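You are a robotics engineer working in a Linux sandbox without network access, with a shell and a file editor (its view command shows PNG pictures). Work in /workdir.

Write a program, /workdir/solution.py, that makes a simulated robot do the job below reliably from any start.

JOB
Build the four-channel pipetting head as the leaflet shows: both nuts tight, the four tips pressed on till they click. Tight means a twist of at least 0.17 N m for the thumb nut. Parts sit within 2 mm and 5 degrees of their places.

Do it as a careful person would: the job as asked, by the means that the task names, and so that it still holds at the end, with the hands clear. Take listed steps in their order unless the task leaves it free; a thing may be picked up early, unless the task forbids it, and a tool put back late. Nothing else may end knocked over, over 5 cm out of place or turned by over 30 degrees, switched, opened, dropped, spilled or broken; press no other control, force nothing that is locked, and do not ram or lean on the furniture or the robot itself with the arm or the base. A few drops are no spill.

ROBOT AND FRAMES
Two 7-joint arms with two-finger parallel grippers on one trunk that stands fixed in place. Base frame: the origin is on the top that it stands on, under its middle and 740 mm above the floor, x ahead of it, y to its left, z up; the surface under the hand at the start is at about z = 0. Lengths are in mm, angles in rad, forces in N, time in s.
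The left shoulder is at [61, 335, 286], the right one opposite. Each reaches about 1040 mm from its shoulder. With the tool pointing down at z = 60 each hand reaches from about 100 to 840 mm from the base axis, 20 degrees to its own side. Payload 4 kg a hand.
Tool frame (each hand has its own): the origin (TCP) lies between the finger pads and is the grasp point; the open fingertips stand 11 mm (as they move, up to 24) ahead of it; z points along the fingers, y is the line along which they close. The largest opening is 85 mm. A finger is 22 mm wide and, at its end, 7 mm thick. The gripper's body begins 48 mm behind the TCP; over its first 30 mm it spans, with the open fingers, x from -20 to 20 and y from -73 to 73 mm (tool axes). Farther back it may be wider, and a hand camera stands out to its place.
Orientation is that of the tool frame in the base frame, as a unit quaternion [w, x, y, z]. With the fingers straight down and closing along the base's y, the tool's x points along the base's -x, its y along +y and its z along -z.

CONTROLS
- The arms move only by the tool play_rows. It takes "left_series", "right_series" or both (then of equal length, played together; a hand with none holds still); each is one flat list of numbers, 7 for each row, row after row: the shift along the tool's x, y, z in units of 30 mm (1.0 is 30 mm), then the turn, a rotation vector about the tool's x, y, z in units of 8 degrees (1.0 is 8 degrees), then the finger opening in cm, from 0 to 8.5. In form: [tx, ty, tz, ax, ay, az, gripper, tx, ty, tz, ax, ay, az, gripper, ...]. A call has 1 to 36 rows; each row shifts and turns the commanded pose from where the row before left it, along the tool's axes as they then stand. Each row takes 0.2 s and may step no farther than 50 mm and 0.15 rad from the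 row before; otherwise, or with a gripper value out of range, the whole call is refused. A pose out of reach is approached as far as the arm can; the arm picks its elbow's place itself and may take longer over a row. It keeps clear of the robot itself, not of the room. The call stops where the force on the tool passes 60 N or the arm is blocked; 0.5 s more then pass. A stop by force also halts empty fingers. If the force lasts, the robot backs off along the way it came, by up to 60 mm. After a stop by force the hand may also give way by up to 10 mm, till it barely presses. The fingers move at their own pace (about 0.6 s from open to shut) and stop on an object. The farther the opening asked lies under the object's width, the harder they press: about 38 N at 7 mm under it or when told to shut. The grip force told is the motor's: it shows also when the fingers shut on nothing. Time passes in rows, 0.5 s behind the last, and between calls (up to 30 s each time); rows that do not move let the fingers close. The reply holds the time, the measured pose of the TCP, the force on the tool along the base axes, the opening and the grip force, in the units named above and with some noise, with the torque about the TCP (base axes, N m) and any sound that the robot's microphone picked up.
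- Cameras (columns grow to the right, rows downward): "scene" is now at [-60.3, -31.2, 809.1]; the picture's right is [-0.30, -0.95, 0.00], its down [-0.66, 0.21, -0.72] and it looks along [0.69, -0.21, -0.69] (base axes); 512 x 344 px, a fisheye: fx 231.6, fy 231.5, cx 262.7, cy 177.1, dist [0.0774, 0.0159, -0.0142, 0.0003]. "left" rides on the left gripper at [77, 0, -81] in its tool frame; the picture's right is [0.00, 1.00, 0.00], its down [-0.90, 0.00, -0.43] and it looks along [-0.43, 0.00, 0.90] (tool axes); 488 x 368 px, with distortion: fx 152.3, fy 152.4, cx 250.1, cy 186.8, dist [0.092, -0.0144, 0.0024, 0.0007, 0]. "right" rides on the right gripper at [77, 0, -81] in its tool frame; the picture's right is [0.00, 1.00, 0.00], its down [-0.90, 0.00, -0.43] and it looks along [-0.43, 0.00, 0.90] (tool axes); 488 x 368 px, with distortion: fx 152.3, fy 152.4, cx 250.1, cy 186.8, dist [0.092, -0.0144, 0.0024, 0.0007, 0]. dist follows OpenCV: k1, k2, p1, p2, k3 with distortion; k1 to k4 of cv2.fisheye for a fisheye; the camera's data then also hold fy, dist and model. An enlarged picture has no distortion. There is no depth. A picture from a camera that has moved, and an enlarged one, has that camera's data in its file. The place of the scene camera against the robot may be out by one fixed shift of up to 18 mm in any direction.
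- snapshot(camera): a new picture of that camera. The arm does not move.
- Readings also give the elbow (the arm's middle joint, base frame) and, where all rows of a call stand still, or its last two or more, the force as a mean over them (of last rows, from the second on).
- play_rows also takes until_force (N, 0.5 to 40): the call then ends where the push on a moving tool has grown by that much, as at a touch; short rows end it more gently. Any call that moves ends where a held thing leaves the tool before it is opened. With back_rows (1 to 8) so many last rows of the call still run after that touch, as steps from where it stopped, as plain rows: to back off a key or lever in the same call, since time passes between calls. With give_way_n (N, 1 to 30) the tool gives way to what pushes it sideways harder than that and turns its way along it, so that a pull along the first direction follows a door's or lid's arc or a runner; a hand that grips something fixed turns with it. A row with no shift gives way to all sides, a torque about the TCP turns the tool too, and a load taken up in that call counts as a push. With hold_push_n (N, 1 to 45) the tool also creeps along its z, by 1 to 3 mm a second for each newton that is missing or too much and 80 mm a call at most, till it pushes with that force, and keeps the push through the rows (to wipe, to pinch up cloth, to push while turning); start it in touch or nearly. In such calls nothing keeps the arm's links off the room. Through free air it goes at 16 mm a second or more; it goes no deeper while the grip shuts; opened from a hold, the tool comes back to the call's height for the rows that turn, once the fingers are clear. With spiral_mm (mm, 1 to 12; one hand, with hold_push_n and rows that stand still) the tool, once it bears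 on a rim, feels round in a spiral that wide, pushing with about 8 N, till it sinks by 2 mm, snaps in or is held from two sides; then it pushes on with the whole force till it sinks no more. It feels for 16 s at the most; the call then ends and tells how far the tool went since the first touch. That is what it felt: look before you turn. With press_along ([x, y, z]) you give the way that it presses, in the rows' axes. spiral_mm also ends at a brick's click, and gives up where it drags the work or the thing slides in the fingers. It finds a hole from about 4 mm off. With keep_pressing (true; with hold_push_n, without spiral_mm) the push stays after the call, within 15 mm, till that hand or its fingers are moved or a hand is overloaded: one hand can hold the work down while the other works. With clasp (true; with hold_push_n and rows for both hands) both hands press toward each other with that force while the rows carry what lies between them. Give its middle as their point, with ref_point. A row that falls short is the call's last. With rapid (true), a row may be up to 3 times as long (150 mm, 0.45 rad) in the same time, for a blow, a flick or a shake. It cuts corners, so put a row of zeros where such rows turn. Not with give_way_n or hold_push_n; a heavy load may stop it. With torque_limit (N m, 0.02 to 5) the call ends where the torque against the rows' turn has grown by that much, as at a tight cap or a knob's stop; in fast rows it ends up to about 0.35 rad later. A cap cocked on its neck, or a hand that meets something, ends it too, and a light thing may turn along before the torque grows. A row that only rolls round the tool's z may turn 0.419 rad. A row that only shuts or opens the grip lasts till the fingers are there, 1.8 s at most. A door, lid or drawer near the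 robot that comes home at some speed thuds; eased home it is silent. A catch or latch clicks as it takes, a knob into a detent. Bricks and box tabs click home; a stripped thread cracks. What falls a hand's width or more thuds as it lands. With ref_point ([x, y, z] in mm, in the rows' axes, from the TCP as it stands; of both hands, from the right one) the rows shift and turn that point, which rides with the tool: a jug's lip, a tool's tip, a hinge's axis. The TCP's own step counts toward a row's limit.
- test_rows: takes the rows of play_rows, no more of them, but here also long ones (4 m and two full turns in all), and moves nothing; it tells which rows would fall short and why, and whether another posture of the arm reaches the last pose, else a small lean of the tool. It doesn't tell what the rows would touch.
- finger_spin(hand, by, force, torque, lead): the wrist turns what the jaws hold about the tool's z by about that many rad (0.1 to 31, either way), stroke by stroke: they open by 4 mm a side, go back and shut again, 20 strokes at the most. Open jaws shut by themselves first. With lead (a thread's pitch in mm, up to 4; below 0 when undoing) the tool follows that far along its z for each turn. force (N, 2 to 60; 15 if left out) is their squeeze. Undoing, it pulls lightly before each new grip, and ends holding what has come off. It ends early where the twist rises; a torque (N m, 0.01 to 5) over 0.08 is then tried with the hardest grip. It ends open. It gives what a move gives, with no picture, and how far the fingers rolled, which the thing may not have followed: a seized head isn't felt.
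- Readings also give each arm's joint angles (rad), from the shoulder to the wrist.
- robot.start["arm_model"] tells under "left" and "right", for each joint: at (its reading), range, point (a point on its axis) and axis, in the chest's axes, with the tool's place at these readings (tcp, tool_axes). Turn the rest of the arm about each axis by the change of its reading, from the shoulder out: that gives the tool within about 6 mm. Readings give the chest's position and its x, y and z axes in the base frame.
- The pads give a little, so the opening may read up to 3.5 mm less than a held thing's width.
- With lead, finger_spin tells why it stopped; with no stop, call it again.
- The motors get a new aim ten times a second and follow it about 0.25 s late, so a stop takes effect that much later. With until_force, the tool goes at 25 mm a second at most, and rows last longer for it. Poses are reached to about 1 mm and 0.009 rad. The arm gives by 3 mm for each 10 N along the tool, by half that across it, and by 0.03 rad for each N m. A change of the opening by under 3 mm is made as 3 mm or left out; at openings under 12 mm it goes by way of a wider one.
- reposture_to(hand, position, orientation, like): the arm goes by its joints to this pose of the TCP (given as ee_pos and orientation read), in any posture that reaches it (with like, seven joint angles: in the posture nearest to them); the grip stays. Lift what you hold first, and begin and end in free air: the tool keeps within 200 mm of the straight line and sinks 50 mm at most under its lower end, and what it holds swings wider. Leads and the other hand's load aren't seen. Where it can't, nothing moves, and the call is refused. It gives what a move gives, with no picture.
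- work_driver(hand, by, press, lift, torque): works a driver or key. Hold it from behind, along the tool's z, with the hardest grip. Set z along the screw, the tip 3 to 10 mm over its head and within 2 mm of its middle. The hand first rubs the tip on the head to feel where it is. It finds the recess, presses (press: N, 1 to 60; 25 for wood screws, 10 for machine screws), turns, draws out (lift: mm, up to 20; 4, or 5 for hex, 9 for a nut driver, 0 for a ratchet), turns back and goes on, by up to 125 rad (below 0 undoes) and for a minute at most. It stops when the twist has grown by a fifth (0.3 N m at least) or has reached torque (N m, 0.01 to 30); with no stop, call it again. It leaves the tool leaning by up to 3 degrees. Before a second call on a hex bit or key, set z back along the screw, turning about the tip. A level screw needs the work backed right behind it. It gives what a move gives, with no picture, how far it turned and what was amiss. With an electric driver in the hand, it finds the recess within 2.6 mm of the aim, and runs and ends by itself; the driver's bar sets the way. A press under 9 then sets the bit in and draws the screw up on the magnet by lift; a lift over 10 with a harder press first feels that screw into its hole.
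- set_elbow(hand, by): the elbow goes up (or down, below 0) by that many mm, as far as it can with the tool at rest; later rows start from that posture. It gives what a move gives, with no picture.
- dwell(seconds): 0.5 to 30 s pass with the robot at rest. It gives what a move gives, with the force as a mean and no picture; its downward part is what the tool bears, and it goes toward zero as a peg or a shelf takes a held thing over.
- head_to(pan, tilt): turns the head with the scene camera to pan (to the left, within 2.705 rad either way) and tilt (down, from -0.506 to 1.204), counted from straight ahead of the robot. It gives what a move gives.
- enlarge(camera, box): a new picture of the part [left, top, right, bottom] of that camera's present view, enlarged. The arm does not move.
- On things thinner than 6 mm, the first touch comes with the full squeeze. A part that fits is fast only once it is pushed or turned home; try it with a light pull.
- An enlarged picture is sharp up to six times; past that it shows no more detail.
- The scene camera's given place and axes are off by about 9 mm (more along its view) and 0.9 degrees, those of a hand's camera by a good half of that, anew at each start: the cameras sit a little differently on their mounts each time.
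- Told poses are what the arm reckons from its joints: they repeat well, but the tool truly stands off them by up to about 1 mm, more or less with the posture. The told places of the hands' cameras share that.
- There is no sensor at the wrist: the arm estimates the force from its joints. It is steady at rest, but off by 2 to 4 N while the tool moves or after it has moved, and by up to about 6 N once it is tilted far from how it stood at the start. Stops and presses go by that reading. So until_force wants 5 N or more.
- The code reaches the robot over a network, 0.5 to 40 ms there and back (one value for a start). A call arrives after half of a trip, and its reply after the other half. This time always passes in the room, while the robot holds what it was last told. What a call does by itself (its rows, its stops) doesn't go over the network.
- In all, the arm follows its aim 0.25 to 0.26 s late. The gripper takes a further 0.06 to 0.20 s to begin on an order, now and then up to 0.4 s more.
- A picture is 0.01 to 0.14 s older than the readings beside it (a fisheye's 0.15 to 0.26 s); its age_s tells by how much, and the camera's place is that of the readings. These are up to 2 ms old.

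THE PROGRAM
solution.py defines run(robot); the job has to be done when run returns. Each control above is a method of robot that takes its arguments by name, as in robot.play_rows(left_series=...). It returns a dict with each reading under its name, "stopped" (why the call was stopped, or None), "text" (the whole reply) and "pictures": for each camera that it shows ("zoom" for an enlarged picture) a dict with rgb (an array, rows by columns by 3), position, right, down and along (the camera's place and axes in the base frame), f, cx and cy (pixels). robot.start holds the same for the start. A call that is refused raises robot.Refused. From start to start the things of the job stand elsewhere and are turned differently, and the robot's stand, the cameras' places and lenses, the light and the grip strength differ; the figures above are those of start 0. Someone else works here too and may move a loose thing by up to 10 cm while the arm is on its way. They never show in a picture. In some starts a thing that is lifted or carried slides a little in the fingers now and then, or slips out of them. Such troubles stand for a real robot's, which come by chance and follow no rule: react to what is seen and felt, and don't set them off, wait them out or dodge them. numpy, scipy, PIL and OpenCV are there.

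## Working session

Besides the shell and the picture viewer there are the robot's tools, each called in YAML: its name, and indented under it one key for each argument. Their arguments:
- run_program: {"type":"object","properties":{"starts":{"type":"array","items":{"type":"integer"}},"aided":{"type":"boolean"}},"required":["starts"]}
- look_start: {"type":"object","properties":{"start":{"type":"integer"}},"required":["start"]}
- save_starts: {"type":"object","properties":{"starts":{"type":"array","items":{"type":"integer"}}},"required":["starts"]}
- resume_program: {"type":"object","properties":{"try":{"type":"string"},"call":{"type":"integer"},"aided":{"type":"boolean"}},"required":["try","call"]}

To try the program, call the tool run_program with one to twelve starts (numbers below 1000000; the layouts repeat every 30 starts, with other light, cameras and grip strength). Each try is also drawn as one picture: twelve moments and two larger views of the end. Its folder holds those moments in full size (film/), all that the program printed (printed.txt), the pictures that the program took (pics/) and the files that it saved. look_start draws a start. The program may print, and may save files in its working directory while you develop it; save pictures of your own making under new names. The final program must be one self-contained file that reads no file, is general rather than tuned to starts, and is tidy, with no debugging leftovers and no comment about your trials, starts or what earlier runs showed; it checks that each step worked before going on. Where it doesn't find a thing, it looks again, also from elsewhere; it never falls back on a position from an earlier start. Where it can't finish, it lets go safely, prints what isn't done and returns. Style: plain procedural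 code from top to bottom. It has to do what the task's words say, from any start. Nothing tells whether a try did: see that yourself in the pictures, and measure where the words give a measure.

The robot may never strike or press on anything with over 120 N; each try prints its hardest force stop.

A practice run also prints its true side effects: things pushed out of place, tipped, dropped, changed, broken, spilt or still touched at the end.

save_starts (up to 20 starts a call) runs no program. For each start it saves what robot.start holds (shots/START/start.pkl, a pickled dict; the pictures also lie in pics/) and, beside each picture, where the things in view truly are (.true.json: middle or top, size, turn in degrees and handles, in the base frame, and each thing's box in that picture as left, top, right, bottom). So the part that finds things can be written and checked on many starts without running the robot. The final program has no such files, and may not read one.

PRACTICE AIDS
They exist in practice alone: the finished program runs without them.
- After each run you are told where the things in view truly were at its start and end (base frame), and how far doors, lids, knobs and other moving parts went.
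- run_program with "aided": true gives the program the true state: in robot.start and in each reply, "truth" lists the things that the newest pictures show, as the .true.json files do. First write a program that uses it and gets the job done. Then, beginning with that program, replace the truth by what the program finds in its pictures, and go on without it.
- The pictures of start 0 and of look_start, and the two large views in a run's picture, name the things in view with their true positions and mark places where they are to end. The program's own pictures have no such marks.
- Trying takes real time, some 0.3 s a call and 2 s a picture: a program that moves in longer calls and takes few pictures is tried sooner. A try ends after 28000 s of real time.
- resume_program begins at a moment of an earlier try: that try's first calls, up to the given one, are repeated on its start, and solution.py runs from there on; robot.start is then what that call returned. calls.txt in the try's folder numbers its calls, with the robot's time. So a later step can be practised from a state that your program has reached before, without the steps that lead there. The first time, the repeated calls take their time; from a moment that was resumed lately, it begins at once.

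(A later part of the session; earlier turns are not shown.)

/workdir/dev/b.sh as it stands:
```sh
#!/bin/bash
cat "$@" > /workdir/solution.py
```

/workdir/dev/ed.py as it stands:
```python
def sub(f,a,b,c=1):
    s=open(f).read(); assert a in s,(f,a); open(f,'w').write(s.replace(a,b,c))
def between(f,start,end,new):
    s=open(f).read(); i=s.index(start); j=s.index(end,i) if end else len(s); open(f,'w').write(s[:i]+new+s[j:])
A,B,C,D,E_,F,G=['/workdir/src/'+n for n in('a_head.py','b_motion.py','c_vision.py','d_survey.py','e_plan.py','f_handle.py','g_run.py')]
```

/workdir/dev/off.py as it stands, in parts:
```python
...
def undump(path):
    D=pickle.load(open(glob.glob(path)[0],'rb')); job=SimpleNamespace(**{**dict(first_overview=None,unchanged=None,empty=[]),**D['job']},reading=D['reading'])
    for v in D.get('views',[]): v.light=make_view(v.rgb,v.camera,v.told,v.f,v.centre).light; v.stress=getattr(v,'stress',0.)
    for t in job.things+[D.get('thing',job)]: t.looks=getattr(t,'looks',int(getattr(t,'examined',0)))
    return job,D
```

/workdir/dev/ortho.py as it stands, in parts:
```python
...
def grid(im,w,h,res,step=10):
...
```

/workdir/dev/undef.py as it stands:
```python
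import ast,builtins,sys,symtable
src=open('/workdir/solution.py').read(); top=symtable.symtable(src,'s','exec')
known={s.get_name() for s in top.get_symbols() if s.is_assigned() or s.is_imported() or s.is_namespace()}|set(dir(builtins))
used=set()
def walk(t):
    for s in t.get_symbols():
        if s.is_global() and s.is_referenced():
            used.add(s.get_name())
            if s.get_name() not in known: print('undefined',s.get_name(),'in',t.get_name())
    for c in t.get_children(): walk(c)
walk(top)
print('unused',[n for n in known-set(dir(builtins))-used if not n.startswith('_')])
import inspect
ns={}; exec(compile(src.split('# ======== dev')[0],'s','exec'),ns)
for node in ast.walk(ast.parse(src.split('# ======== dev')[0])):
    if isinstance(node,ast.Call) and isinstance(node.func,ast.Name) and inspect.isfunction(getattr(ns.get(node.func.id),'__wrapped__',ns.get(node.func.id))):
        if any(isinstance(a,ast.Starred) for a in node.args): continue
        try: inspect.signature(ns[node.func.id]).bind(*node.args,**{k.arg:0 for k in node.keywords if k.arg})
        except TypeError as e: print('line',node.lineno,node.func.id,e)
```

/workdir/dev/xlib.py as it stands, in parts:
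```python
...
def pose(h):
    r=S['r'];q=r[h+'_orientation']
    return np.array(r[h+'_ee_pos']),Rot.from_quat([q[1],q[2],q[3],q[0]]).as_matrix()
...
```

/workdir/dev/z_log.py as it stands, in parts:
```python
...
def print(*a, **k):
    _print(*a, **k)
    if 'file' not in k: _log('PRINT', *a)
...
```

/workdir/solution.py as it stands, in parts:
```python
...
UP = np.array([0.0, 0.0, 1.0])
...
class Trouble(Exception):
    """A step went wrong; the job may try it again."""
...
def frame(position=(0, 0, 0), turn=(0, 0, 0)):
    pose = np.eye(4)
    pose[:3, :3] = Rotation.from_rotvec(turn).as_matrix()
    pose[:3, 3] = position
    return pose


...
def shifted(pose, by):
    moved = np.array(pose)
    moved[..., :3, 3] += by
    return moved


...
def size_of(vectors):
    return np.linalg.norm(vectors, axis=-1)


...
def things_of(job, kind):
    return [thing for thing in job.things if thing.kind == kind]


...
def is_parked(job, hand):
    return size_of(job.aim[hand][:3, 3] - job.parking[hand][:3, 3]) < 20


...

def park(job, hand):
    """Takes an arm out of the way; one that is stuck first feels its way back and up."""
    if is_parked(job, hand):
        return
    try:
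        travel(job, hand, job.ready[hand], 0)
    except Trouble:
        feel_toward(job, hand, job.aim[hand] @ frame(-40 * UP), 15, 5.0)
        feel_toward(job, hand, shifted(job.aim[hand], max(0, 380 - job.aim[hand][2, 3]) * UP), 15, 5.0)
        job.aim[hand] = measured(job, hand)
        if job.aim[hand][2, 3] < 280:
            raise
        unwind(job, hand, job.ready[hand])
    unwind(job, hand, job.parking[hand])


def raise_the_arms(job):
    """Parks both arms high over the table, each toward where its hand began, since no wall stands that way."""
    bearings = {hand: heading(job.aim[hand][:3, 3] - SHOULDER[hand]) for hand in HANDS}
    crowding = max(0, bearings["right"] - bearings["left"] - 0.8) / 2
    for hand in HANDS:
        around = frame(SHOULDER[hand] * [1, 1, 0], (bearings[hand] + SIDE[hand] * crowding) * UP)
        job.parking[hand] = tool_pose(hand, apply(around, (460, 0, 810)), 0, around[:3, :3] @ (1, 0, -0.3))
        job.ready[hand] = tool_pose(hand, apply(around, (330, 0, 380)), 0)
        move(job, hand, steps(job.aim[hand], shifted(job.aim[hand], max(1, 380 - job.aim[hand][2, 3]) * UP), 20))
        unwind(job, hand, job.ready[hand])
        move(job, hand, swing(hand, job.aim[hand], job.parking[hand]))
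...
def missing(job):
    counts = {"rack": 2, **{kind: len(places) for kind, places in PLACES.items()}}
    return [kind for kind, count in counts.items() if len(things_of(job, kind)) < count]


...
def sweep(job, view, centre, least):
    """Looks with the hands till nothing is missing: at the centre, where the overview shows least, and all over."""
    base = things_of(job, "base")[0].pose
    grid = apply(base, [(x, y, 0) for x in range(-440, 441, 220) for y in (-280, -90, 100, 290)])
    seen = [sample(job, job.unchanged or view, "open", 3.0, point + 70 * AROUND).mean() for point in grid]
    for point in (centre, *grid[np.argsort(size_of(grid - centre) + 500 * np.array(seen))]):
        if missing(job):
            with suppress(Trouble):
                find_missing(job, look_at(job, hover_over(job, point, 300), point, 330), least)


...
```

View /workdir/runs/040_start265/film.png

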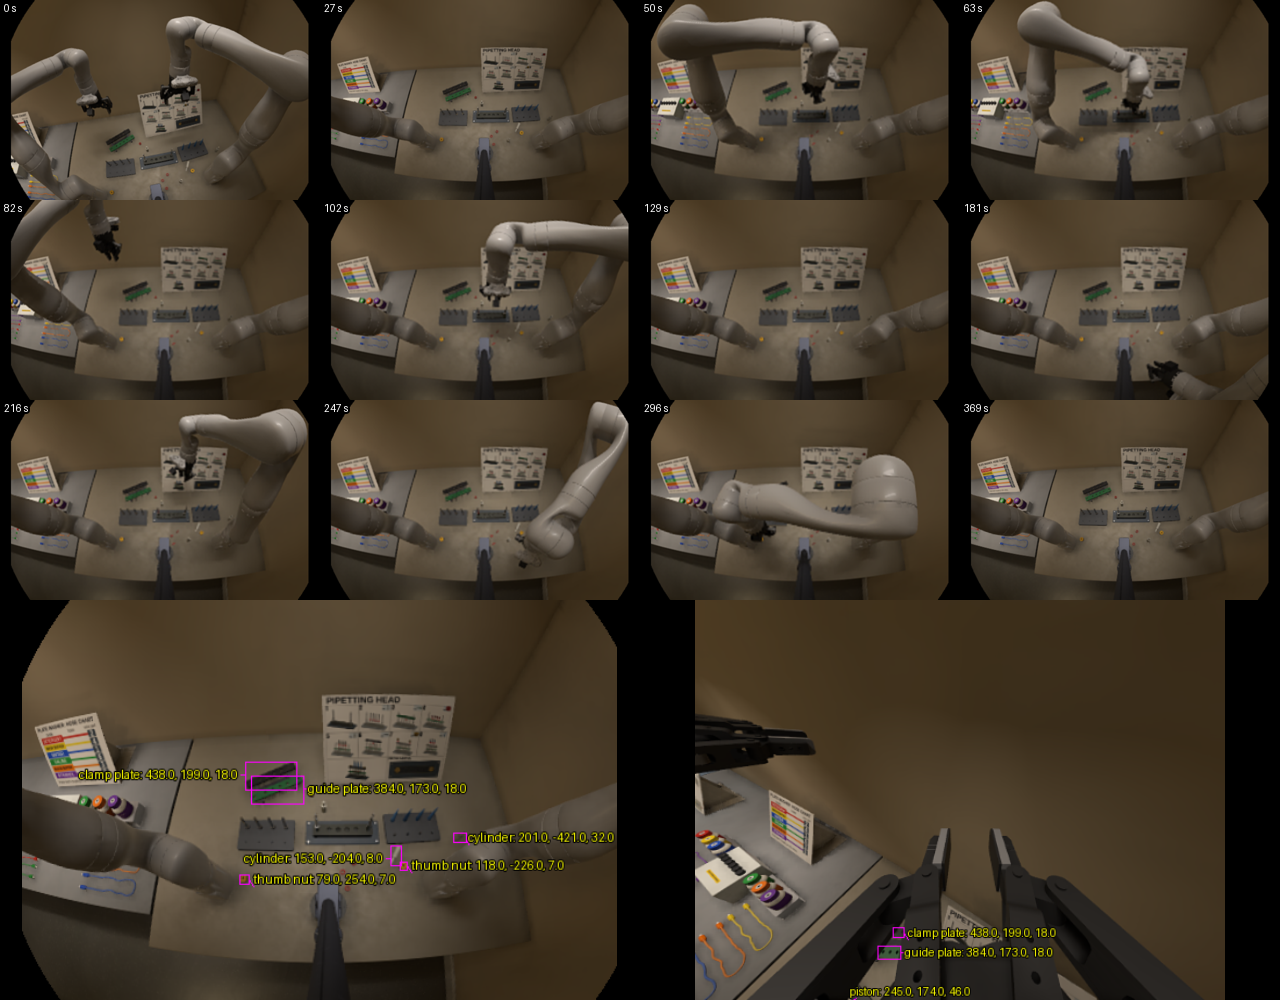

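```bash
cd /workdir && python3 - <<'EOF'
exec(open('dev/ed.py').read())
between(B,'def park(job, hand):','def raise_the_arms','''def back_out(job, hand):
    """Feels a stuck hand's way back and up, till the arm can go to the ready pose by its joints."""
    for _ in range(3):
        feel_toward(job, hand, job.aim[hand] @ frame(-40 * UP), 15, 5.0)
        feel_toward(job, hand, shifted(job.aim[hand], max(0, 380 - job.aim[hand][2, 3]) * UP), 15, 5.0)
        job.aim[hand] = measured(job, hand)
        if job.aim[hand][2, 3] < 280:
            break
        with suppress(job.robot.Refused):
            unwind(job, hand, job.ready[hand])
            return
    raise Trouble(f"the {hand} arm is stuck")


def park(job, hand):
    """Takes an arm out of the way."""
    if is_parked(job, hand):
        return
    try:
        travel(job, hand, job.ready[hand], 0)
    except Trouble:
        back_out(job, hand)
    unwind(job, hand, job.parking[hand])


''')
sub(G,'''    """Looks with the hands till nothing is missing: at the centre, where the overview shows least, and all over."""
''','''    """Looks with the hands till nothing is missing: at the centre, where the overview shows least, and all over.
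    Unless something was lost, the cramped places behind the trunk come last."""
''')
sub(G,'''    for point in (centre, *grid[np.argsort(size_of(grid - centre) + 500 * np.array(seen))]):
        if missing(job):
            with suppress(Trouble):
''','''    behind = (grid[:, 0] < 0) & (job.lost_at is None)
    for point in (centre, *grid[np.argsort(size_of(grid - centre) + 500 * np.array(seen) + 1000 * behind)]):
        if missing(job):
            with suppress(Trouble, job.robot.Refused):
''')
EOF
dev/b.sh src/*.py; python3 dev/undef.py; awk 'length>120' solution.py; diff old/solution_040.py solution.py | grep -c '^[<>]'
cat > dev/e36.py <<'EOF'
exec(open('dev/off.py').read())
job,D=undump('runs/038_start204/dbg/024_held.pkl'); job.held=None
class R(Exception): pass
log=[]; job.robot=SimpleNamespace(Refused=R); h='right'
def travel(*a): raise Trouble('no way')
def feel_toward(job,hand,goal,*a): job.aim[hand]=goal; log.append(('feel',goal[2,3].round()))
def measured(job,hand): return job.aim[hand]
n=[1]
def unwind(job,hand,goal):
    log.append(('unwind',goal[2,3].round()))
    if n[0]>0: n[0]-=1; raise R('no way there')
    job.aim[hand]=goal
start=job.aim[h]; park(job,h); print(log,is_parked(job,h))
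job.aim[h]=start; n[0]=9
try: park(job,h)
except Trouble as t: print('Trouble',t)
pts=[]
def hover_over(job,p,d): pts.append(p[:2].round()); raise R('x')
sample=lambda *a: np.zeros(3)
things_of(job,'base')[0].pose[:2,3]=230,-45
for lost in (None,np.zeros(3)):
    pts.clear(); job.lost_at=lost; sweep(job,None,np.array([230.,-45,0]),.45); print([int(p[0]) for p in pts])
EOF
python3 dev/e36.py; md5sum solution.py; cp solution.py old/solution_041.py; cp -r src old/src_041
for d in runs/027_* ; do echo -n "$d $(wc -l < $d/calls.txt) $(tail -c 70 $d/printed.txt | tr '\n' ' ') | "; done; echo; ls -l --time-style=full-iso runs/027_start30/solution.py runs/026*/film.png runs/027*/film.png | awk '{print $7,$9}' | sort | sed -n '1p;2p;$p'; free -m | head -2
```

```text
unused ['run']
31
[('feel', np.float64(216.0)), ('feel', np.float64(380.0)), ('unwind', np.float64(380.0)), ('feel', np.float64(420.0)), ('feel', np.float64(420.0)), ('unwind', np.float64(380.0)), ('unwind', np.float64(810.0))] True
Trouble the right arm is stuck
[230, 140, 330, 143, 137, 327, 333, 520, 523, 517, 135, 145, 335, 325, 525, 515, -50, -47, -53, -45, -55]
[230, 140, 330, 143, 137, 327, 333, -50, 520, -53, -47, 523, 517, 135, 145, 325, 335, -55, -45, 525, 515]
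98685add46247a715e38d3b207a44c4b  solution.py
runs/027_start30 472 ^^^ TypeError: steps() missing 1 required positional argument: 'step'  | runs/027_start37 447 ^^^ TypeError: steps() missing 1 required positional argument: 'step'  | runs/027_start39 442 ^^^ TypeError: steps() missing 1 required positional argument: 'step'  | runs/027_start41 440 ^^^ TypeError: steps() missing 1 required positional argument: 'step'  | runs/027_start42 511 ^^^ TypeError: steps() missing 1 required positional argument: 'step'  | runs/027_start43 580 nder, cylinder, clamp plate, thumb nut, thumb nut, tip, tip, tip, tip  | runs/027_start44 81  | runs/027_start45 518 ^^^ TypeError: steps() missing 1 required positional argument: 'step'  | runs/027_start46 82  | runs/027_start47 562 ^^^ TypeError: steps() missing 1 required positional argument: 'step'  | runs/027_start48 447 ^^^ TypeError: steps() missing 1 required positional argument: 'step'  | runs/027_start49 459 ^^^ TypeError: steps() missing 1 required positional argument: 'step'  | 
00:00:00.000000000 runs/026_start35/film.png
00:00:00.000000000 runs/027_start30/film.png
14:49:00.040159577 runs/027_start30/solution.py
               total        used        free      shared  buff/cache   available
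Mem:            3984         428        3434          13         387        3556
```

```bash
cd /workdir && md5sum solution.py old/solution_041.py && python3 dev/undef.py; free -m; ps aux --sort=-%mem | head -5
```

```text
98685add46247a715e38d3b207a44c4b  solution.py
98685add46247a715e38d3b207a44c4b  old/solution_041.py
unused ['run']
               total        used        free      shared  buff/cache   available
Mem:            3984         384        3491          13         374        3600
Swap:              0           0           0
USER       PID %CPU %MEM    VSZ   RSS TTY      STAT START   TIME COMMAND
root         1  0.3  0.3  67240 14648 ?        S<Ll Dec26   4:39 /process_api --firecracker-init --addr 0.0.0.0:2024 --max-ws-buffer-size 32768 --block-local-connections --log-vsock-port 5002 --control-vsock-port 5001 --listen-vsock-port 2024 --tcp-readiness-only --auth-required
agent    13241  0.0  0.1   7112  4236 ?        R    05:38   0:00 ps aux --sort=-%mem
agent      446  0.0  0.0   6072  3544 ?        Ss   Dec26   0:00 bash /dev/fd/3
```

run_program:
  starts: [295,270,272,273,277,284,291,298]
  aided: false

```text
start 295: the program ran to its end; ended at 1510 s after 779 calls; force stops 0; side effects: none; picture: runs/041_start295/film.png
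truly, at the start (base frame, mm): piston middle [245.0, 258.0, 46.0], turned 90.0 degrees; piston middle [245.0, 216.0, 46.0], turned 90.0 degrees; seal ring middle [366.0, 55.0, 5.0], turned 177.0 degrees; cylinder middle [308.0, 13.0, 32.0], turned -52.0 degrees; piston middle [245.0, 174.0, 46.0], turned 90.0 degrees; piston middle [245.0, 132.0, 46.0], turned 90.0 degrees; cylinder middle [153.0, -204.0, 8.0], turned 60.0 degrees; guide plate middle [384.0, 173.0, 18.0], turned -64.0 degrees; clamp plate middle [438.0, 199.0, 18.0], turned -64.0 degrees; pipette tip middle [266.0, -207.0, 54.0], turned 92.0 degrees; pipette tip middle [268.0, -249.0, 54.0], turned 92.0 degrees; pipette tip middle [269.0, -290.0, 54.0], turned 92.0 degrees; pipette tip middle [271.0, -332.0, 54.0], turned 92.0 degrees; thumb nut middle [79.0, 254.0, 7.0], turned -85.0 degrees; thumb nut middle [118.0, -226.0, 7.0], turned 136.0 degrees; leaflet middle [512.0, -196.0, 133.0], turned -87.0 degrees
truly, at the end (base frame, mm): piston middle [230.0, -85.0, 62.0], turned 90.0 degrees; seal ring middle [230.0, -85.0, 75.0], turned -174.0 degrees; cylinder middle [230.0, -59.0, 111.0], turned 29.0 degrees; piston middle [230.0, -31.0, 62.0], turned 78.0 degrees; seal ring middle [230.0, -4.0, 75.0], turned -172.0 degrees; cylinder middle [230.0, -5.0, 111.0], turned 16.0 degrees; piston middle [230.0, -4.0, 62.0], turned 79.0 degrees; seal ring middle [230.0, -58.0, 75.0], turned 179.0 degrees; cylinder middle [230.0, -31.0, 111.0], turned -4.0 degrees; piston middle [230.0, -58.0, 62.0], turned 90.0 degrees; seal ring middle [230.0, -31.0, 75.0], turned 173.0 degrees; cylinder middle [230.0, -85.0, 111.0], turned -150.0 degrees; guide plate middle [230.0, -45.0, 66.0], turned -90.0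 degrees; clamp plate middle [230.0, -45.0, 124.0], turned -90.0 degrees; pipette tip middle [230.0, -85.0, 170.0], turned 67.0 degrees; pipette tip middle [230.0, -31.0, 170.0], turned 79.0 degrees
Trying again: the left hand did not get to [230.  34. 178.] (stopped in row 14 (left hand): the held thing left the tool; the commanded pose is now the measured one).
Trying again: the thumb nut is not where it was.
The pipetting head is built.

start 270: the program ran to its end; ended at 2014 s after 947 calls; force stops 0; side effects: none; picture: runs/041_start270/film.png
truly, at the start (base frame, mm): piston middle [291.0, 253.0, 46.0], turned 83.0 degrees; seal ring middle [282.0, 45.0, 8.0], turned -56.0 degrees; cylinder middle [255.0, -422.0, 32.0], turned -51.0 degrees; piston middle [286.0, 211.0, 46.0], turned 83.0 degrees; seal ring middle [447.0, -59.0, 5.0], turned 108.0 degrees; cylinder middle [418.0, -157.0, 32.0], turned -79.0 degrees; piston middle [281.0, 169.0, 46.0], turned 83.0 degrees; seal ring middle [161.0, 266.0, 5.0], turned 165.0 degrees; cylinder middle [228.0, -55.0, 32.0], turned -164.0 degrees; piston middle [276.0, 128.0, 46.0], turned 83.0 degrees; seal ring middle [484.0, 47.0, 5.0], turned -108.0 degrees; cylinder middle [456.0, -173.0, 32.0], turned -114.0 degrees; guide plate middle [469.0, 223.0, 18.0], turned -128.0 degrees; clamp plate middle [516.0, 186.0, 18.0], turned -128.0 degrees; pipette tip middle [341.0, -235.0, 54.0], turned 95.0 degrees; pipette tip middle [345.0, -277.0, 54.0], turned 95.0 degrees
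truly, at the end (base frame, mm): piston middle [330.0, -4.0, 62.0], turned 141.0 degrees; seal ring middle [330.0, -86.0, 75.0], turned 13.0 degrees; cylinder middle [330.0, -58.0, 111.0], turned -118.0 degrees; piston middle [330.0, -86.0, 62.0], turned -101.0 degrees; seal ring middle [330.0, -32.0, 75.0], turned 109.0 degrees; cylinder middle [330.0, -4.0, 111.0], turned -112.0 degrees; piston middle [330.0, -31.0, 62.0], turned 101.0 degrees; seal ring middle [330.0, -59.0, 75.0], turned -116.0 degrees; cylinder middle [330.0, -31.0, 111.0], turned 162.0 degrees; piston middle [330.0, -58.0, 62.0], turned 79.0 degrees; seal ring middle [330.0, -4.0, 75.0], turned -108.0 degrees; cylinder middle [330.0, -86.0, 111.0], turned 55.0 degrees; guide plate middle [330.0, -45.0, 66.0], turned 90.0 degrees; clamp plate middle [330.0, -45.0, 124.0], turned 90.0 degrees; pipette tip middle [330.0, -86.0, 170.0], turned 55.0 degrees; pipette tip middle [330.0, -31.0, 170.0], turned 90.0 degrees
Trying again: the right hand did not get to [330.  -3. 237.] (stopped in row 14 (right hand): the held thing left the tool; the commanded pose is now the measured one).
Trying again: the fingers did not get round the piston.
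Trying again: the fingers did not get round the piston.
Trying again: the fingers did not get round the piston.
Trying again: the fingers did not get round the piston.
The pipetting head is built.

start 272: the program ran to its end; ended at 1230 s after 605 calls; force stops 0; side effects: none; picture: runs/041_start272/film.png
truly, at the start (base frame, mm): piston middle [357.0, 181.0, 46.0], turned 92.0 degrees; seal ring middle [327.0, 106.0, 17.0], turned -141.0 degrees; cylinder middle [403.0, -427.0, 32.0], turned -92.0 degrees; piston middle [358.0, 139.0, 46.0], turned 92.0 degrees; seal ring middle [226.0, -119.0, 5.0], turned -1.0 degrees; cylinder middle [498.0, -273.0, 32.0], turned 45.0 degrees; piston middle [359.0, 97.0, 46.0], turned 92.0 degrees; seal ring middle [457.0, -216.0, 5.0], turned 122.0 degrees; cylinder middle [266.0, -184.0, 32.0], turned -82.0 degrees; piston middle [360.0, 55.0, 46.0], turned 92.0 degrees; cylinder middle [276.0, -513.0, 32.0], turned -102.0 degrees; guide plate middle [449.0, 89.0, 18.0], turned -97.0 degrees; clamp plate middle [509.0, 81.0, 18.0], turned -97.0 degrees; pipette tip middle [336.0, -324.0, 54.0], turned 92.0 degrees; pipette tip middle [337.0, -366.0, 54.0], turned 92.0 degrees; pipette tip middle [338.0, -408.0, 54.0], turned 92.0 degrees
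truly, at the end (base frame, mm): piston middle [330.0, -158.0, 62.0], turned 90.0 degrees; seal ring middle [330.0, -104.0, 75.0], turned -73.0 degrees; cylinder middle [330.0, -104.0, 111.0], turned -24.0 degrees; piston middle [330.0, -105.0, 62.0], turned 90.0 degrees; seal ring middle [330.0, -132.0, 75.0], turned -35.0 degrees; cylinder middle [330.0, -185.0, 111.0], turned 91.0 degrees; piston middle [330.0, -132.0, 62.0], turned 79.0 degrees; seal ring middle [330.0, -158.0, 75.0], turned -137.0 degrees; cylinder middle [330.0, -158.0, 111.0], turned -4.0 degrees; piston middle [330.0, -186.0, 62.0], turned 90.0 degrees; seal ring middle [330.0, -185.0, 75.0], turned 161.0 degrees; cylinder middle [330.0, -132.0, 111.0], turned -80.0 degrees; guide plate middle [330.0, -145.0, 66.0], turned -90.0 degrees; clamp plate middle [330.0, -145.0, 124.0], turned -90.0 degrees; pipette tip middle [330.0, -158.0, 170.0], turned 101.0 degrees; pipette tip middle [330.0, -186.0, 170.0], turned -57.0 degrees
The pipetting head is built.

start 273: the program ran to its end; ended at 1249 s after 606 calls; force stops 0; side effects: none; picture: runs/041_start273/film.png
truly, at the start (base frame, mm): piston middle [364.0, 297.0, 46.0], turned 88.0 degrees; seal ring middle [266.0, 59.0, 5.0], turned 7.0 degrees; cylinder middle [184.0, -14.0, 32.0], turned -49.0 degrees; piston middle [362.0, 255.0, 46.0], turned 88.0 degrees; cylinder middle [269.0, -91.0, 32.0], turned -100.0 degrees; piston middle [361.0, 213.0, 46.0], turned 88.0 degrees; seal ring middle [614.0, 128.0, 5.0], turned 130.0 degrees; cylinder middle [294.0, -29.0, 40.0], turned -59.0 degrees; piston middle [359.0, 171.0, 46.0], turned 88.0 degrees; seal ring middle [404.0, 3.0, 5.0], turned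 -66.0 degrees; cylinder middle [504.0, -184.0, 32.0], turned -98.0 degrees; guide plate middle [430.0, 195.0, 18.0], turned -90.0 degrees; clamp plate middle [490.0, 195.0, 18.0], turned -90.0 degrees; pipette tip middle [293.0, -268.0, 54.0], turned 64.0 degrees; pipette tip middle [274.0, -306.0, 54.0], turned 64.0 degrees; pipette tip middle [256.0, -344.0, 54.0], turned 64.0 degrees
truly, at the end (base frame, mm): piston middle [330.0, -4.0, 62.0], turned 79.0 degrees; seal ring middle [330.0, -58.0, 75.0], turned 84.0 degrees; cylinder middle [331.0, -86.0, 111.0], turned -49.0 degrees; piston middle [330.0, -86.0, 62.0], turned 90.0 degrees; seal ring middle [330.0, -85.0, 75.0], turned 146.0 degrees; cylinder middle [330.0, -32.0, 111.0], turned -32.0 degrees; piston middle [330.0, -31.0, 62.0], turned 79.0 degrees; seal ring middle [330.0, -4.0, 75.0], turned 165.0 degrees; cylinder middle [331.0, -4.0, 111.0], turned 30.0 degrees; piston middle [330.0, -59.0, 62.0], turned 90.0 degrees; seal ring middle [330.0, -31.0, 75.0], turned -133.0 degrees; cylinder middle [331.0, -58.0, 111.0], turned -54.0 degrees; guide plate middle [330.0, -45.0, 66.0], turned -90.0 degrees; clamp plate middle [330.0, -45.0, 124.0], turned -90.0 degrees; pipette tip middle [331.0, -86.0, 170.0], turned -67.0 degrees; pipette tip middle [331.0, -32.0, 170.0], turned 90.0 degrees
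The pipetting head is built.

start 277: the program ran to its end; ended at 1401 s after 676 calls; force stops 0; side effects: none; picture: runs/041_start277/film.png
truly, at the start (base frame, mm): cylinder middle [331.0, -212.0, 32.0], turned 43.0 degrees; seal ring middle [376.0, -38.0, 5.0], turned 83.0 degrees; cylinder middle [373.0, -212.0, 32.0], turned -128.0 degrees; cylinder middle [282.0, -104.0, 32.0], turned 147.0 degrees; seal ring middle [322.0, -143.0, 5.0], turned 130.0 degrees; cylinder middle [375.0, -328.0, 32.0], turned -80.0 degrees; guide plate middle [304.0, 87.0, 18.0], turned -55.0 degrees; clamp plate middle [354.0, 121.0, 18.0], turned -55.0 degrees; pipette tip middle [272.0, -356.0, 54.0], turned 77.0 degrees; pipette tip middle [262.0, -396.0, 54.0], turned 77.0 degrees; pipette tip middle [252.0, -437.0, 54.0], turned 77.0 degrees; pipette tip middle [242.0, -478.0, 54.0], turned 77.0 degrees; thumb nut middle [329.0, -47.0, 7.0], turned 70.0 degrees; thumb nut middle [332.0, -319.0, 7.0], turned 78.0 degrees; leaflet middle [519.0, -268.0, 133.0], turned -86.0 degrees; plate rest middle [329.0, 104.0, 7.0], turned -55.0 degrees
truly, at the end (base frame, mm): seal ring middle [230.0, -158.0, 75.0], turned -59.0 degrees; cylinder middle [230.0, -131.0, 111.0], turned -28.0 degrees; seal ring middle [230.0, -132.0, 75.0], turned 138.0 degrees; cylinder middle [230.0, -158.0, 111.0], turned -128.0 degrees; seal ring middle [230.0, -185.0, 75.0], turned 111.0 degrees; cylinder middle [230.0, -105.0, 111.0], turned 54.0 degrees; seal ring middle [230.0, -104.0, 75.0], turned 107.0 degrees; cylinder middle [230.0, -185.0, 111.0], turned 31.0 degrees; guide plate middle [230.0, -145.0, 66.0], turned -90.0 degrees; clamp plate middle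 [230.0, -145.0, 124.0], turned -90.0 degrees; pipette tip middle [230.0, -105.0, 170.0], turned 65.0 degrees; pipette tip middle [230.0, -158.0, 170.0], turned 12.0 degrees; pipette tip middle [230.0, -131.0, 170.0], turned 79.0 degrees; pipette tip middle [231.0, -185.0, 170.0], turned 65.0 degrees; thumb nut middle [230.0, -67.0, 134.0], turned 58.0 degrees; thumb nut middle [230.0, -223.0, 134.0], turned 104.0 degrees
Trying again: the seal ring cannot be put there as it is held.
Trying again: the left arm is stuck.
The pipetting head is built.

start 284: the program ran to its end; ended at 1236 s after 631 calls; force stops 0; side effects: none; picture: runs/041_start284/film.png
truly, at the start (base frame, mm): piston middle [240.0, 261.0, 46.0], turned 118.0 degrees; seal ring middle [210.0, -51.0, 5.0], turned 10.0 degrees; cylinder middle [361.0, 8.0, 32.0], turned 154.0 degrees; piston middle [260.0, 224.0, 46.0], turned 118.0 degrees; seal ring middle [228.0, 62.0, 5.0], turned 38.0 degrees; cylinder middle [399.0, -244.0, 32.0], turned 94.0 degrees; piston middle [280.0, 187.0, 46.0], turned 118.0 degrees; seal ring middle [440.0, -175.0, 5.0], turned 137.0 degrees; cylinder middle [351.0, -251.0, 32.0], turned 22.0 degrees; piston middle [300.0, 150.0, 46.0], turned 118.0 degrees; seal ring middle [224.0, 143.0, 17.0], turned -12.0 degrees; cylinder middle [175.0, -203.0, 32.0], turned -64.0 degrees; guide plate middle [429.0, 136.0, 18.0], turned -80.0 degrees; clamp plate middle [488.0, 146.0, 18.0], turned -80.0 degrees; pipette tip middle [259.0, -320.0, 54.0], turned 80.0 degrees; pipette tip middle [252.0, -361.0, 54.0], turned 80.0 degrees
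truly, at the end (base frame, mm): piston middle [280.0, -135.0, 62.0], turned 124.0 degrees; seal ring middle [280.0, -109.0, 75.0], turned 78.0 degrees; cylinder middle [280.0, -54.0, 111.0], turned 166.0 degrees; piston middle [280.0, -82.0, 62.0], turned -124.0 degrees; seal ring middle [280.0, -135.0, 75.0], turned 105.0 degrees; cylinder middle [280.0, -81.0, 111.0], turned 162.0 degrees; piston middle [280.0, -54.0, 62.0], turned 90.0 degrees; seal ring middle [280.0, -54.0, 75.0], turned 148.0 degrees; cylinder middle [280.0, -108.0, 111.0], turned -26.0 degrees; piston middle [280.0, -109.0, 62.0], turned 124.0 degrees; seal ring middle [280.0, -81.0, 75.0], turned 21.0 degrees; cylinder middle [280.0, -135.0, 111.0], turned -64.0 degrees; guide plate middle [280.0, -95.0, 66.0], turned -90.0 degrees; clamp plate middle [280.0, -95.0, 124.0], turned -90.0 degrees; pipette tip middle [280.0, -135.0, 170.0], turned -13.0 degrees; pipette tip middle [280.0, -108.0, 170.0], turned 33.0 degrees
Trying again: the fingers did not get round the seal ring.
The pipetting head is built.

start 291: the program ran to its end; ended at 1337 s after 666 calls; force stops 0; side effects: none; picture: runs/041_start291/film.png
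truly, at the start (base frame, mm): piston middle [362.0, 268.0, 46.0], turned 89.0 degrees; seal ring middle [293.0, 393.0, 5.0], turned 9.0 degrees; cylinder middle [241.0, -156.0, 32.0], turned 28.0 degrees; piston middle [361.0, 226.0, 46.0], turned 89.0 degrees; seal ring middle [429.0, 350.0, 5.0], turned 17.0 degrees; cylinder middle [485.0, -197.0, 8.0], turned 141.0 degrees; piston middle [361.0, 184.0, 46.0], turned 89.0 degrees; seal ring middle [252.0, 257.0, 5.0], turned 45.0 degrees; cylinder middle [393.0, -9.0, 32.0], turned -91.0 degrees; piston middle [360.0, 142.0, 46.0], turned 89.0 degrees; seal ring middle [171.0, 131.0, 5.0], turned 100.0 degrees; cylinder middle [201.0, -288.0, 32.0], turned -78.0 degrees; guide plate middle [481.0, 188.0, 18.0], turned -61.0 degrees; clamp plate middle [534.0, 216.0, 18.0], turned -61.0 degrees; pipette tip middle [427.0, -194.0, 54.0], turned 105.0 degrees; pipette tip middle [438.0, -234.0, 54.0], turned 105.0 degrees
truly, at the end (base frame, mm): piston middle [330.0, -85.0, 62.0], turned 90.0 degrees; seal ring middle [330.0, -32.0, 75.0], turned 88.0 degrees; cylinder middle [331.0, -31.0, 111.0], turned -40.0 degrees; piston middle [330.0, -5.0, 62.0], turned 90.0 degrees; seal ring middle [330.0, -4.0, 75.0], turned 17.0 degrees; cylinder middle [331.0, -85.0, 111.0], turned -60.0 degrees; piston middle [330.0, -58.0, 62.0], turned 88.0 degrees; seal ring middle [330.0, -58.0, 75.0], turned 134.0 degrees; cylinder middle [330.0, -4.0, 111.0], turned -1.0 degrees; piston middle [330.0, -31.0, 62.0], turned 78.0 degrees; seal ring middle [330.0, -85.0, 75.0], turned 99.0 degrees; cylinder middle [331.0, -58.0, 111.0], turned -78.0 degrees; guide plate middle [330.0, -45.0, 66.0], turned -90.0 degrees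; clamp plate middle [330.0, -45.0, 124.0], turned -90.0 degrees; pipette tip middle [331.0, -85.0, 170.0], turned 102.0 degrees; pipette tip middle [331.0, -58.0, 170.0], turned 124.0 degrees
The pipetting head is built.

start 298: the program ran to its end; ended at 1412 s after 721 calls; force stops 0; side effects: none; picture: runs/041_start298/film.png
truly, at the start (base frame, mm): piston middle [348.0, 217.0, 46.0], turned 53.0 degrees; seal ring middle [303.0, 370.0, 5.0], turned 144.0 degrees; cylinder middle [215.0, -44.0, 32.0], turned -176.0 degrees; piston middle [322.0, 184.0, 46.0], turned 53.0 degrees; seal ring middle [469.0, -34.0, 5.0], turned 127.0 degrees; cylinder middle [202.0, -110.0, 32.0], turned -151.0 degrees; piston middle [297.0, 150.0, 46.0], turned 53.0 degrees; seal ring middle [451.0, 98.0, 5.0], turned 61.0 degrees; cylinder middle [396.0, -85.0, 32.0], turned 54.0 degrees; piston middle [271.0, 117.0, 46.0], turned 53.0 degrees; seal ring middle [458.0, 29.0, 5.0], turned -32.0 degrees; cylinder middle [221.0, -204.0, 32.0], turned 0.0 degrees; guide plate middle [452.0, 245.0, 18.0], turned -104.0 degrees; clamp plate middle [511.0, 231.0, 18.0], turned -104.0 degrees; pipette tip middle [225.0, -250.0, 54.0], turned 125.0 degrees; pipette tip middle [249.0, -284.0, 54.0], turned 125.0 degrees
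truly, at the end (base frame, mm): piston middle [330.0, -5.0, 62.0], turned -57.0 degrees; seal ring middle [330.0, -86.0, 75.0], turned -162.0 degrees; cylinder middle [330.0, -59.0, 111.0], turned -174.0 degrees; piston middle [330.0, -59.0, 62.0], turned 56.0 degrees; seal ring middle [330.0, -4.0, 75.0], turned 127.0 degrees; cylinder middle [330.0, -86.0, 111.0], turned -151.0 degrees; piston middle [330.0, -31.0, 62.0], turned 45.0 degrees; seal ring middle [330.0, -58.0, 75.0], turned 128.0 degrees; cylinder middle [331.0, -5.0, 111.0], turned 144.0 degrees; piston middle [330.0, -86.0, 62.0], turned -10.0 degrees; seal ring middle [330.0, -32.0, 75.0], turned -32.0 degrees; cylinder middle [330.0, -31.0, 111.0], turned -11.0 degrees; guide plate middle [330.0, -45.0, 66.0], turned -90.0 degrees; clamp plate middle [330.0, -45.0, 123.0], turned -90.0 degrees; pipette tip middle [330.0, -60.0, 170.0], turned 116.0 degrees; pipette tip middle [330.0, -86.0, 170.0], turned 124.0 degrees
Trying again: the left hand did not get to [330. -85. 236.] (stopped in row 9 (left hand): the held thing left the tool; the commanded pose is now the measured one).
Trying again: the left hand did not get to [330. -61. 181.] (stopped in row 19 (left hand): the held thing left the tool; the commanded pose is now the measured one).
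The pipetting head is built.
```

```bash
cd /workdir && md5sum solution.py && for s in 295 270 272 273 277 284 291 298; do echo "== $s"; ls runs/041_start$s/ | tr '\n' ' '; echo; ls runs/041_start$s/pics/*.png | tail -3; grep -c -i "snap" runs/041_start$s/calls.txt; grep -i -E "thud|crack" runs/041_start$s/calls.txt | head -3; done; cat dev/mont.py; tail -30 runs/041_start272/calls.txt | cut -c1-220
```

```text
98685add46247a715e38d3b207a44c4b  solution.py
== 295
calls.txt film film.png pics printed.txt solution.py 
runs/041_start295/pics/816_zoom.png
runs/041_start295/pics/827_zoom.png
runs/041_start295/pics/830_zoom.png
1
== 270
calls.txt film film.png pics printed.txt solution.py 
runs/041_start270/pics/990_zoom.png
runs/041_start270/pics/996_zoom.png
runs/041_start270/pics/999_zoom.png
1
== 272
calls.txt film film.png pics printed.txt solution.py 
runs/041_start272/pics/646_zoom.png
runs/041_start272/pics/649_zoom.png
runs/041_start272/pics/652_zoom.png
1
== 273
calls.txt film film.png pics printed.txt solution.py 
runs/041_start273/pics/646_zoom.png
runs/041_start273/pics/649_zoom.png
runs/041_start273/pics/652_zoom.png
1
== 277
calls.txt film film.png pics printed.txt solution.py 
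runs/041_start277/pics/705_zoom.png
runs/041_start277/pics/723_zoom.png
runs/041_start277/pics/726_zoom.png
1
== 284
calls.txt film film.png pics printed.txt solution.py 
runs/041_start284/pics/672_zoom.png
runs/041_start284/pics/675_zoom.png
runs/041_start284/pics/678_zoom.png
1
== 291
calls.txt film film.png pics printed.txt solution.py 
runs/041_start291/pics/694_zoom.png
runs/041_start291/pics/711_zoom.png
runs/041_start291/pics/715_zoom.png
1
== 298
calls.txt film film.png pics printed.txt solution.py 
runs/041_start298/pics/764_zoom.png
runs/041_start298/pics/767_zoom.png
runs/041_start298/pics/770_zoom.png
1
import sys
from PIL import Image, ImageDraw
def mont(files,out,cols=3,scale=1.0):
    ims=[Image.open(f).convert('RGB') for f in files]
    ims=[i.resize((int(i.width*scale),int(i.height*scale)),Image.LANCZOS) for i in ims]
    w=max(i.width for i in ims);h=max(i.height for i in ims)
    rows=(len(ims)+cols-1)//cols
    M=Image.new('RGB',(w*cols,h*rows))
    for k,i in enumerate(ims):
        d=ImageDraw.Draw(i); d.text((3,3),files[k].split('/')[-1],fill=(255,255,0))
        M.paste(i,((k%cols)*w,(k//cols)*h))
    M.save(out)
if __name__=='__main__':
    mont(sys.argv[4:],sys.argv[1],int(sys.argv[2]),float(sys.argv[3]))
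576 1184.4 s test_rows
577 1187.1 s play_rows
578 1187.1 s enlarge
579 1187.6 s test_rows
580 1187.7 s test_rows
581 1190.2 s play_rows
582 1193.0 s play_rows
583 1194.8 s play_rows
584 1196.6 s play_rows
585 1196.7 s test_rows
586 1196.8 s test_rows
587 1204.5 s play_rows
588 1205.2 s play_rows
589 1205.2 s enlarge
590 1206.5 s play_rows
591 1208.9 s play_rows
592 1210.2 s play_rows
593 1212.9 s play_rows
594 1214.2 s play_rows
595 1216.5 s play_rows
596 1216.5 s enlarge
597 1216.6 s test_rows
598 1219.3 s play_rows
599 1219.3 s enlarge
600 1219.3 s test_rows
601 1223.6 s play_rows
602 1223.6 s enlarge
603 1225.5 s test_rows
604 1227.6 s play_rows
605 1229.8 s reposture_to
```

```bash
cd /workdir && f=""; for s in 295 270 272 273 277 284 291 298; do f="$f $(ls runs/041_start$s/pics/*.png | tail -2 | tr '\n' ' ')"; done; python3 dev/mont.py /tmp/m1.jpg 4 0.9 $f; python3 -c "
from PIL import Image; print(Image.open('/tmp/m1.jpg').size, Image.open('runs/041_start270/film.png').size)"; ls runs/041_start270/film; for s in 295 270 272 273 277 284 291 298; do grep -i snap runs/041_start$s/calls.txt | cut -c1-300; done; head -3 runs/041_start270/calls.txt | cut -c1-400
```

```text
(1756, 1336) (1280, 1000)
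00_0s.png
01_50s.png
02_100s.png
03_176s.png
04_252s.png
05_392s.png
06_657s.png
07_909s.png
08_1144s.png
09_1340s.png
10_1722s.png
11_2014s.png
8 26.4 s snapshot
8 26.7 s snapshot
8 25.9 s snapshot
8 26.7 s snapshot
8 26.7 s snapshot
8 26.1 s snapshot
8 26.7 s snapshot
8 27.1 s snapshot
1 1.2 s play_rows
2 9.2 s reposture_to
3 12.7 s play_rows
```

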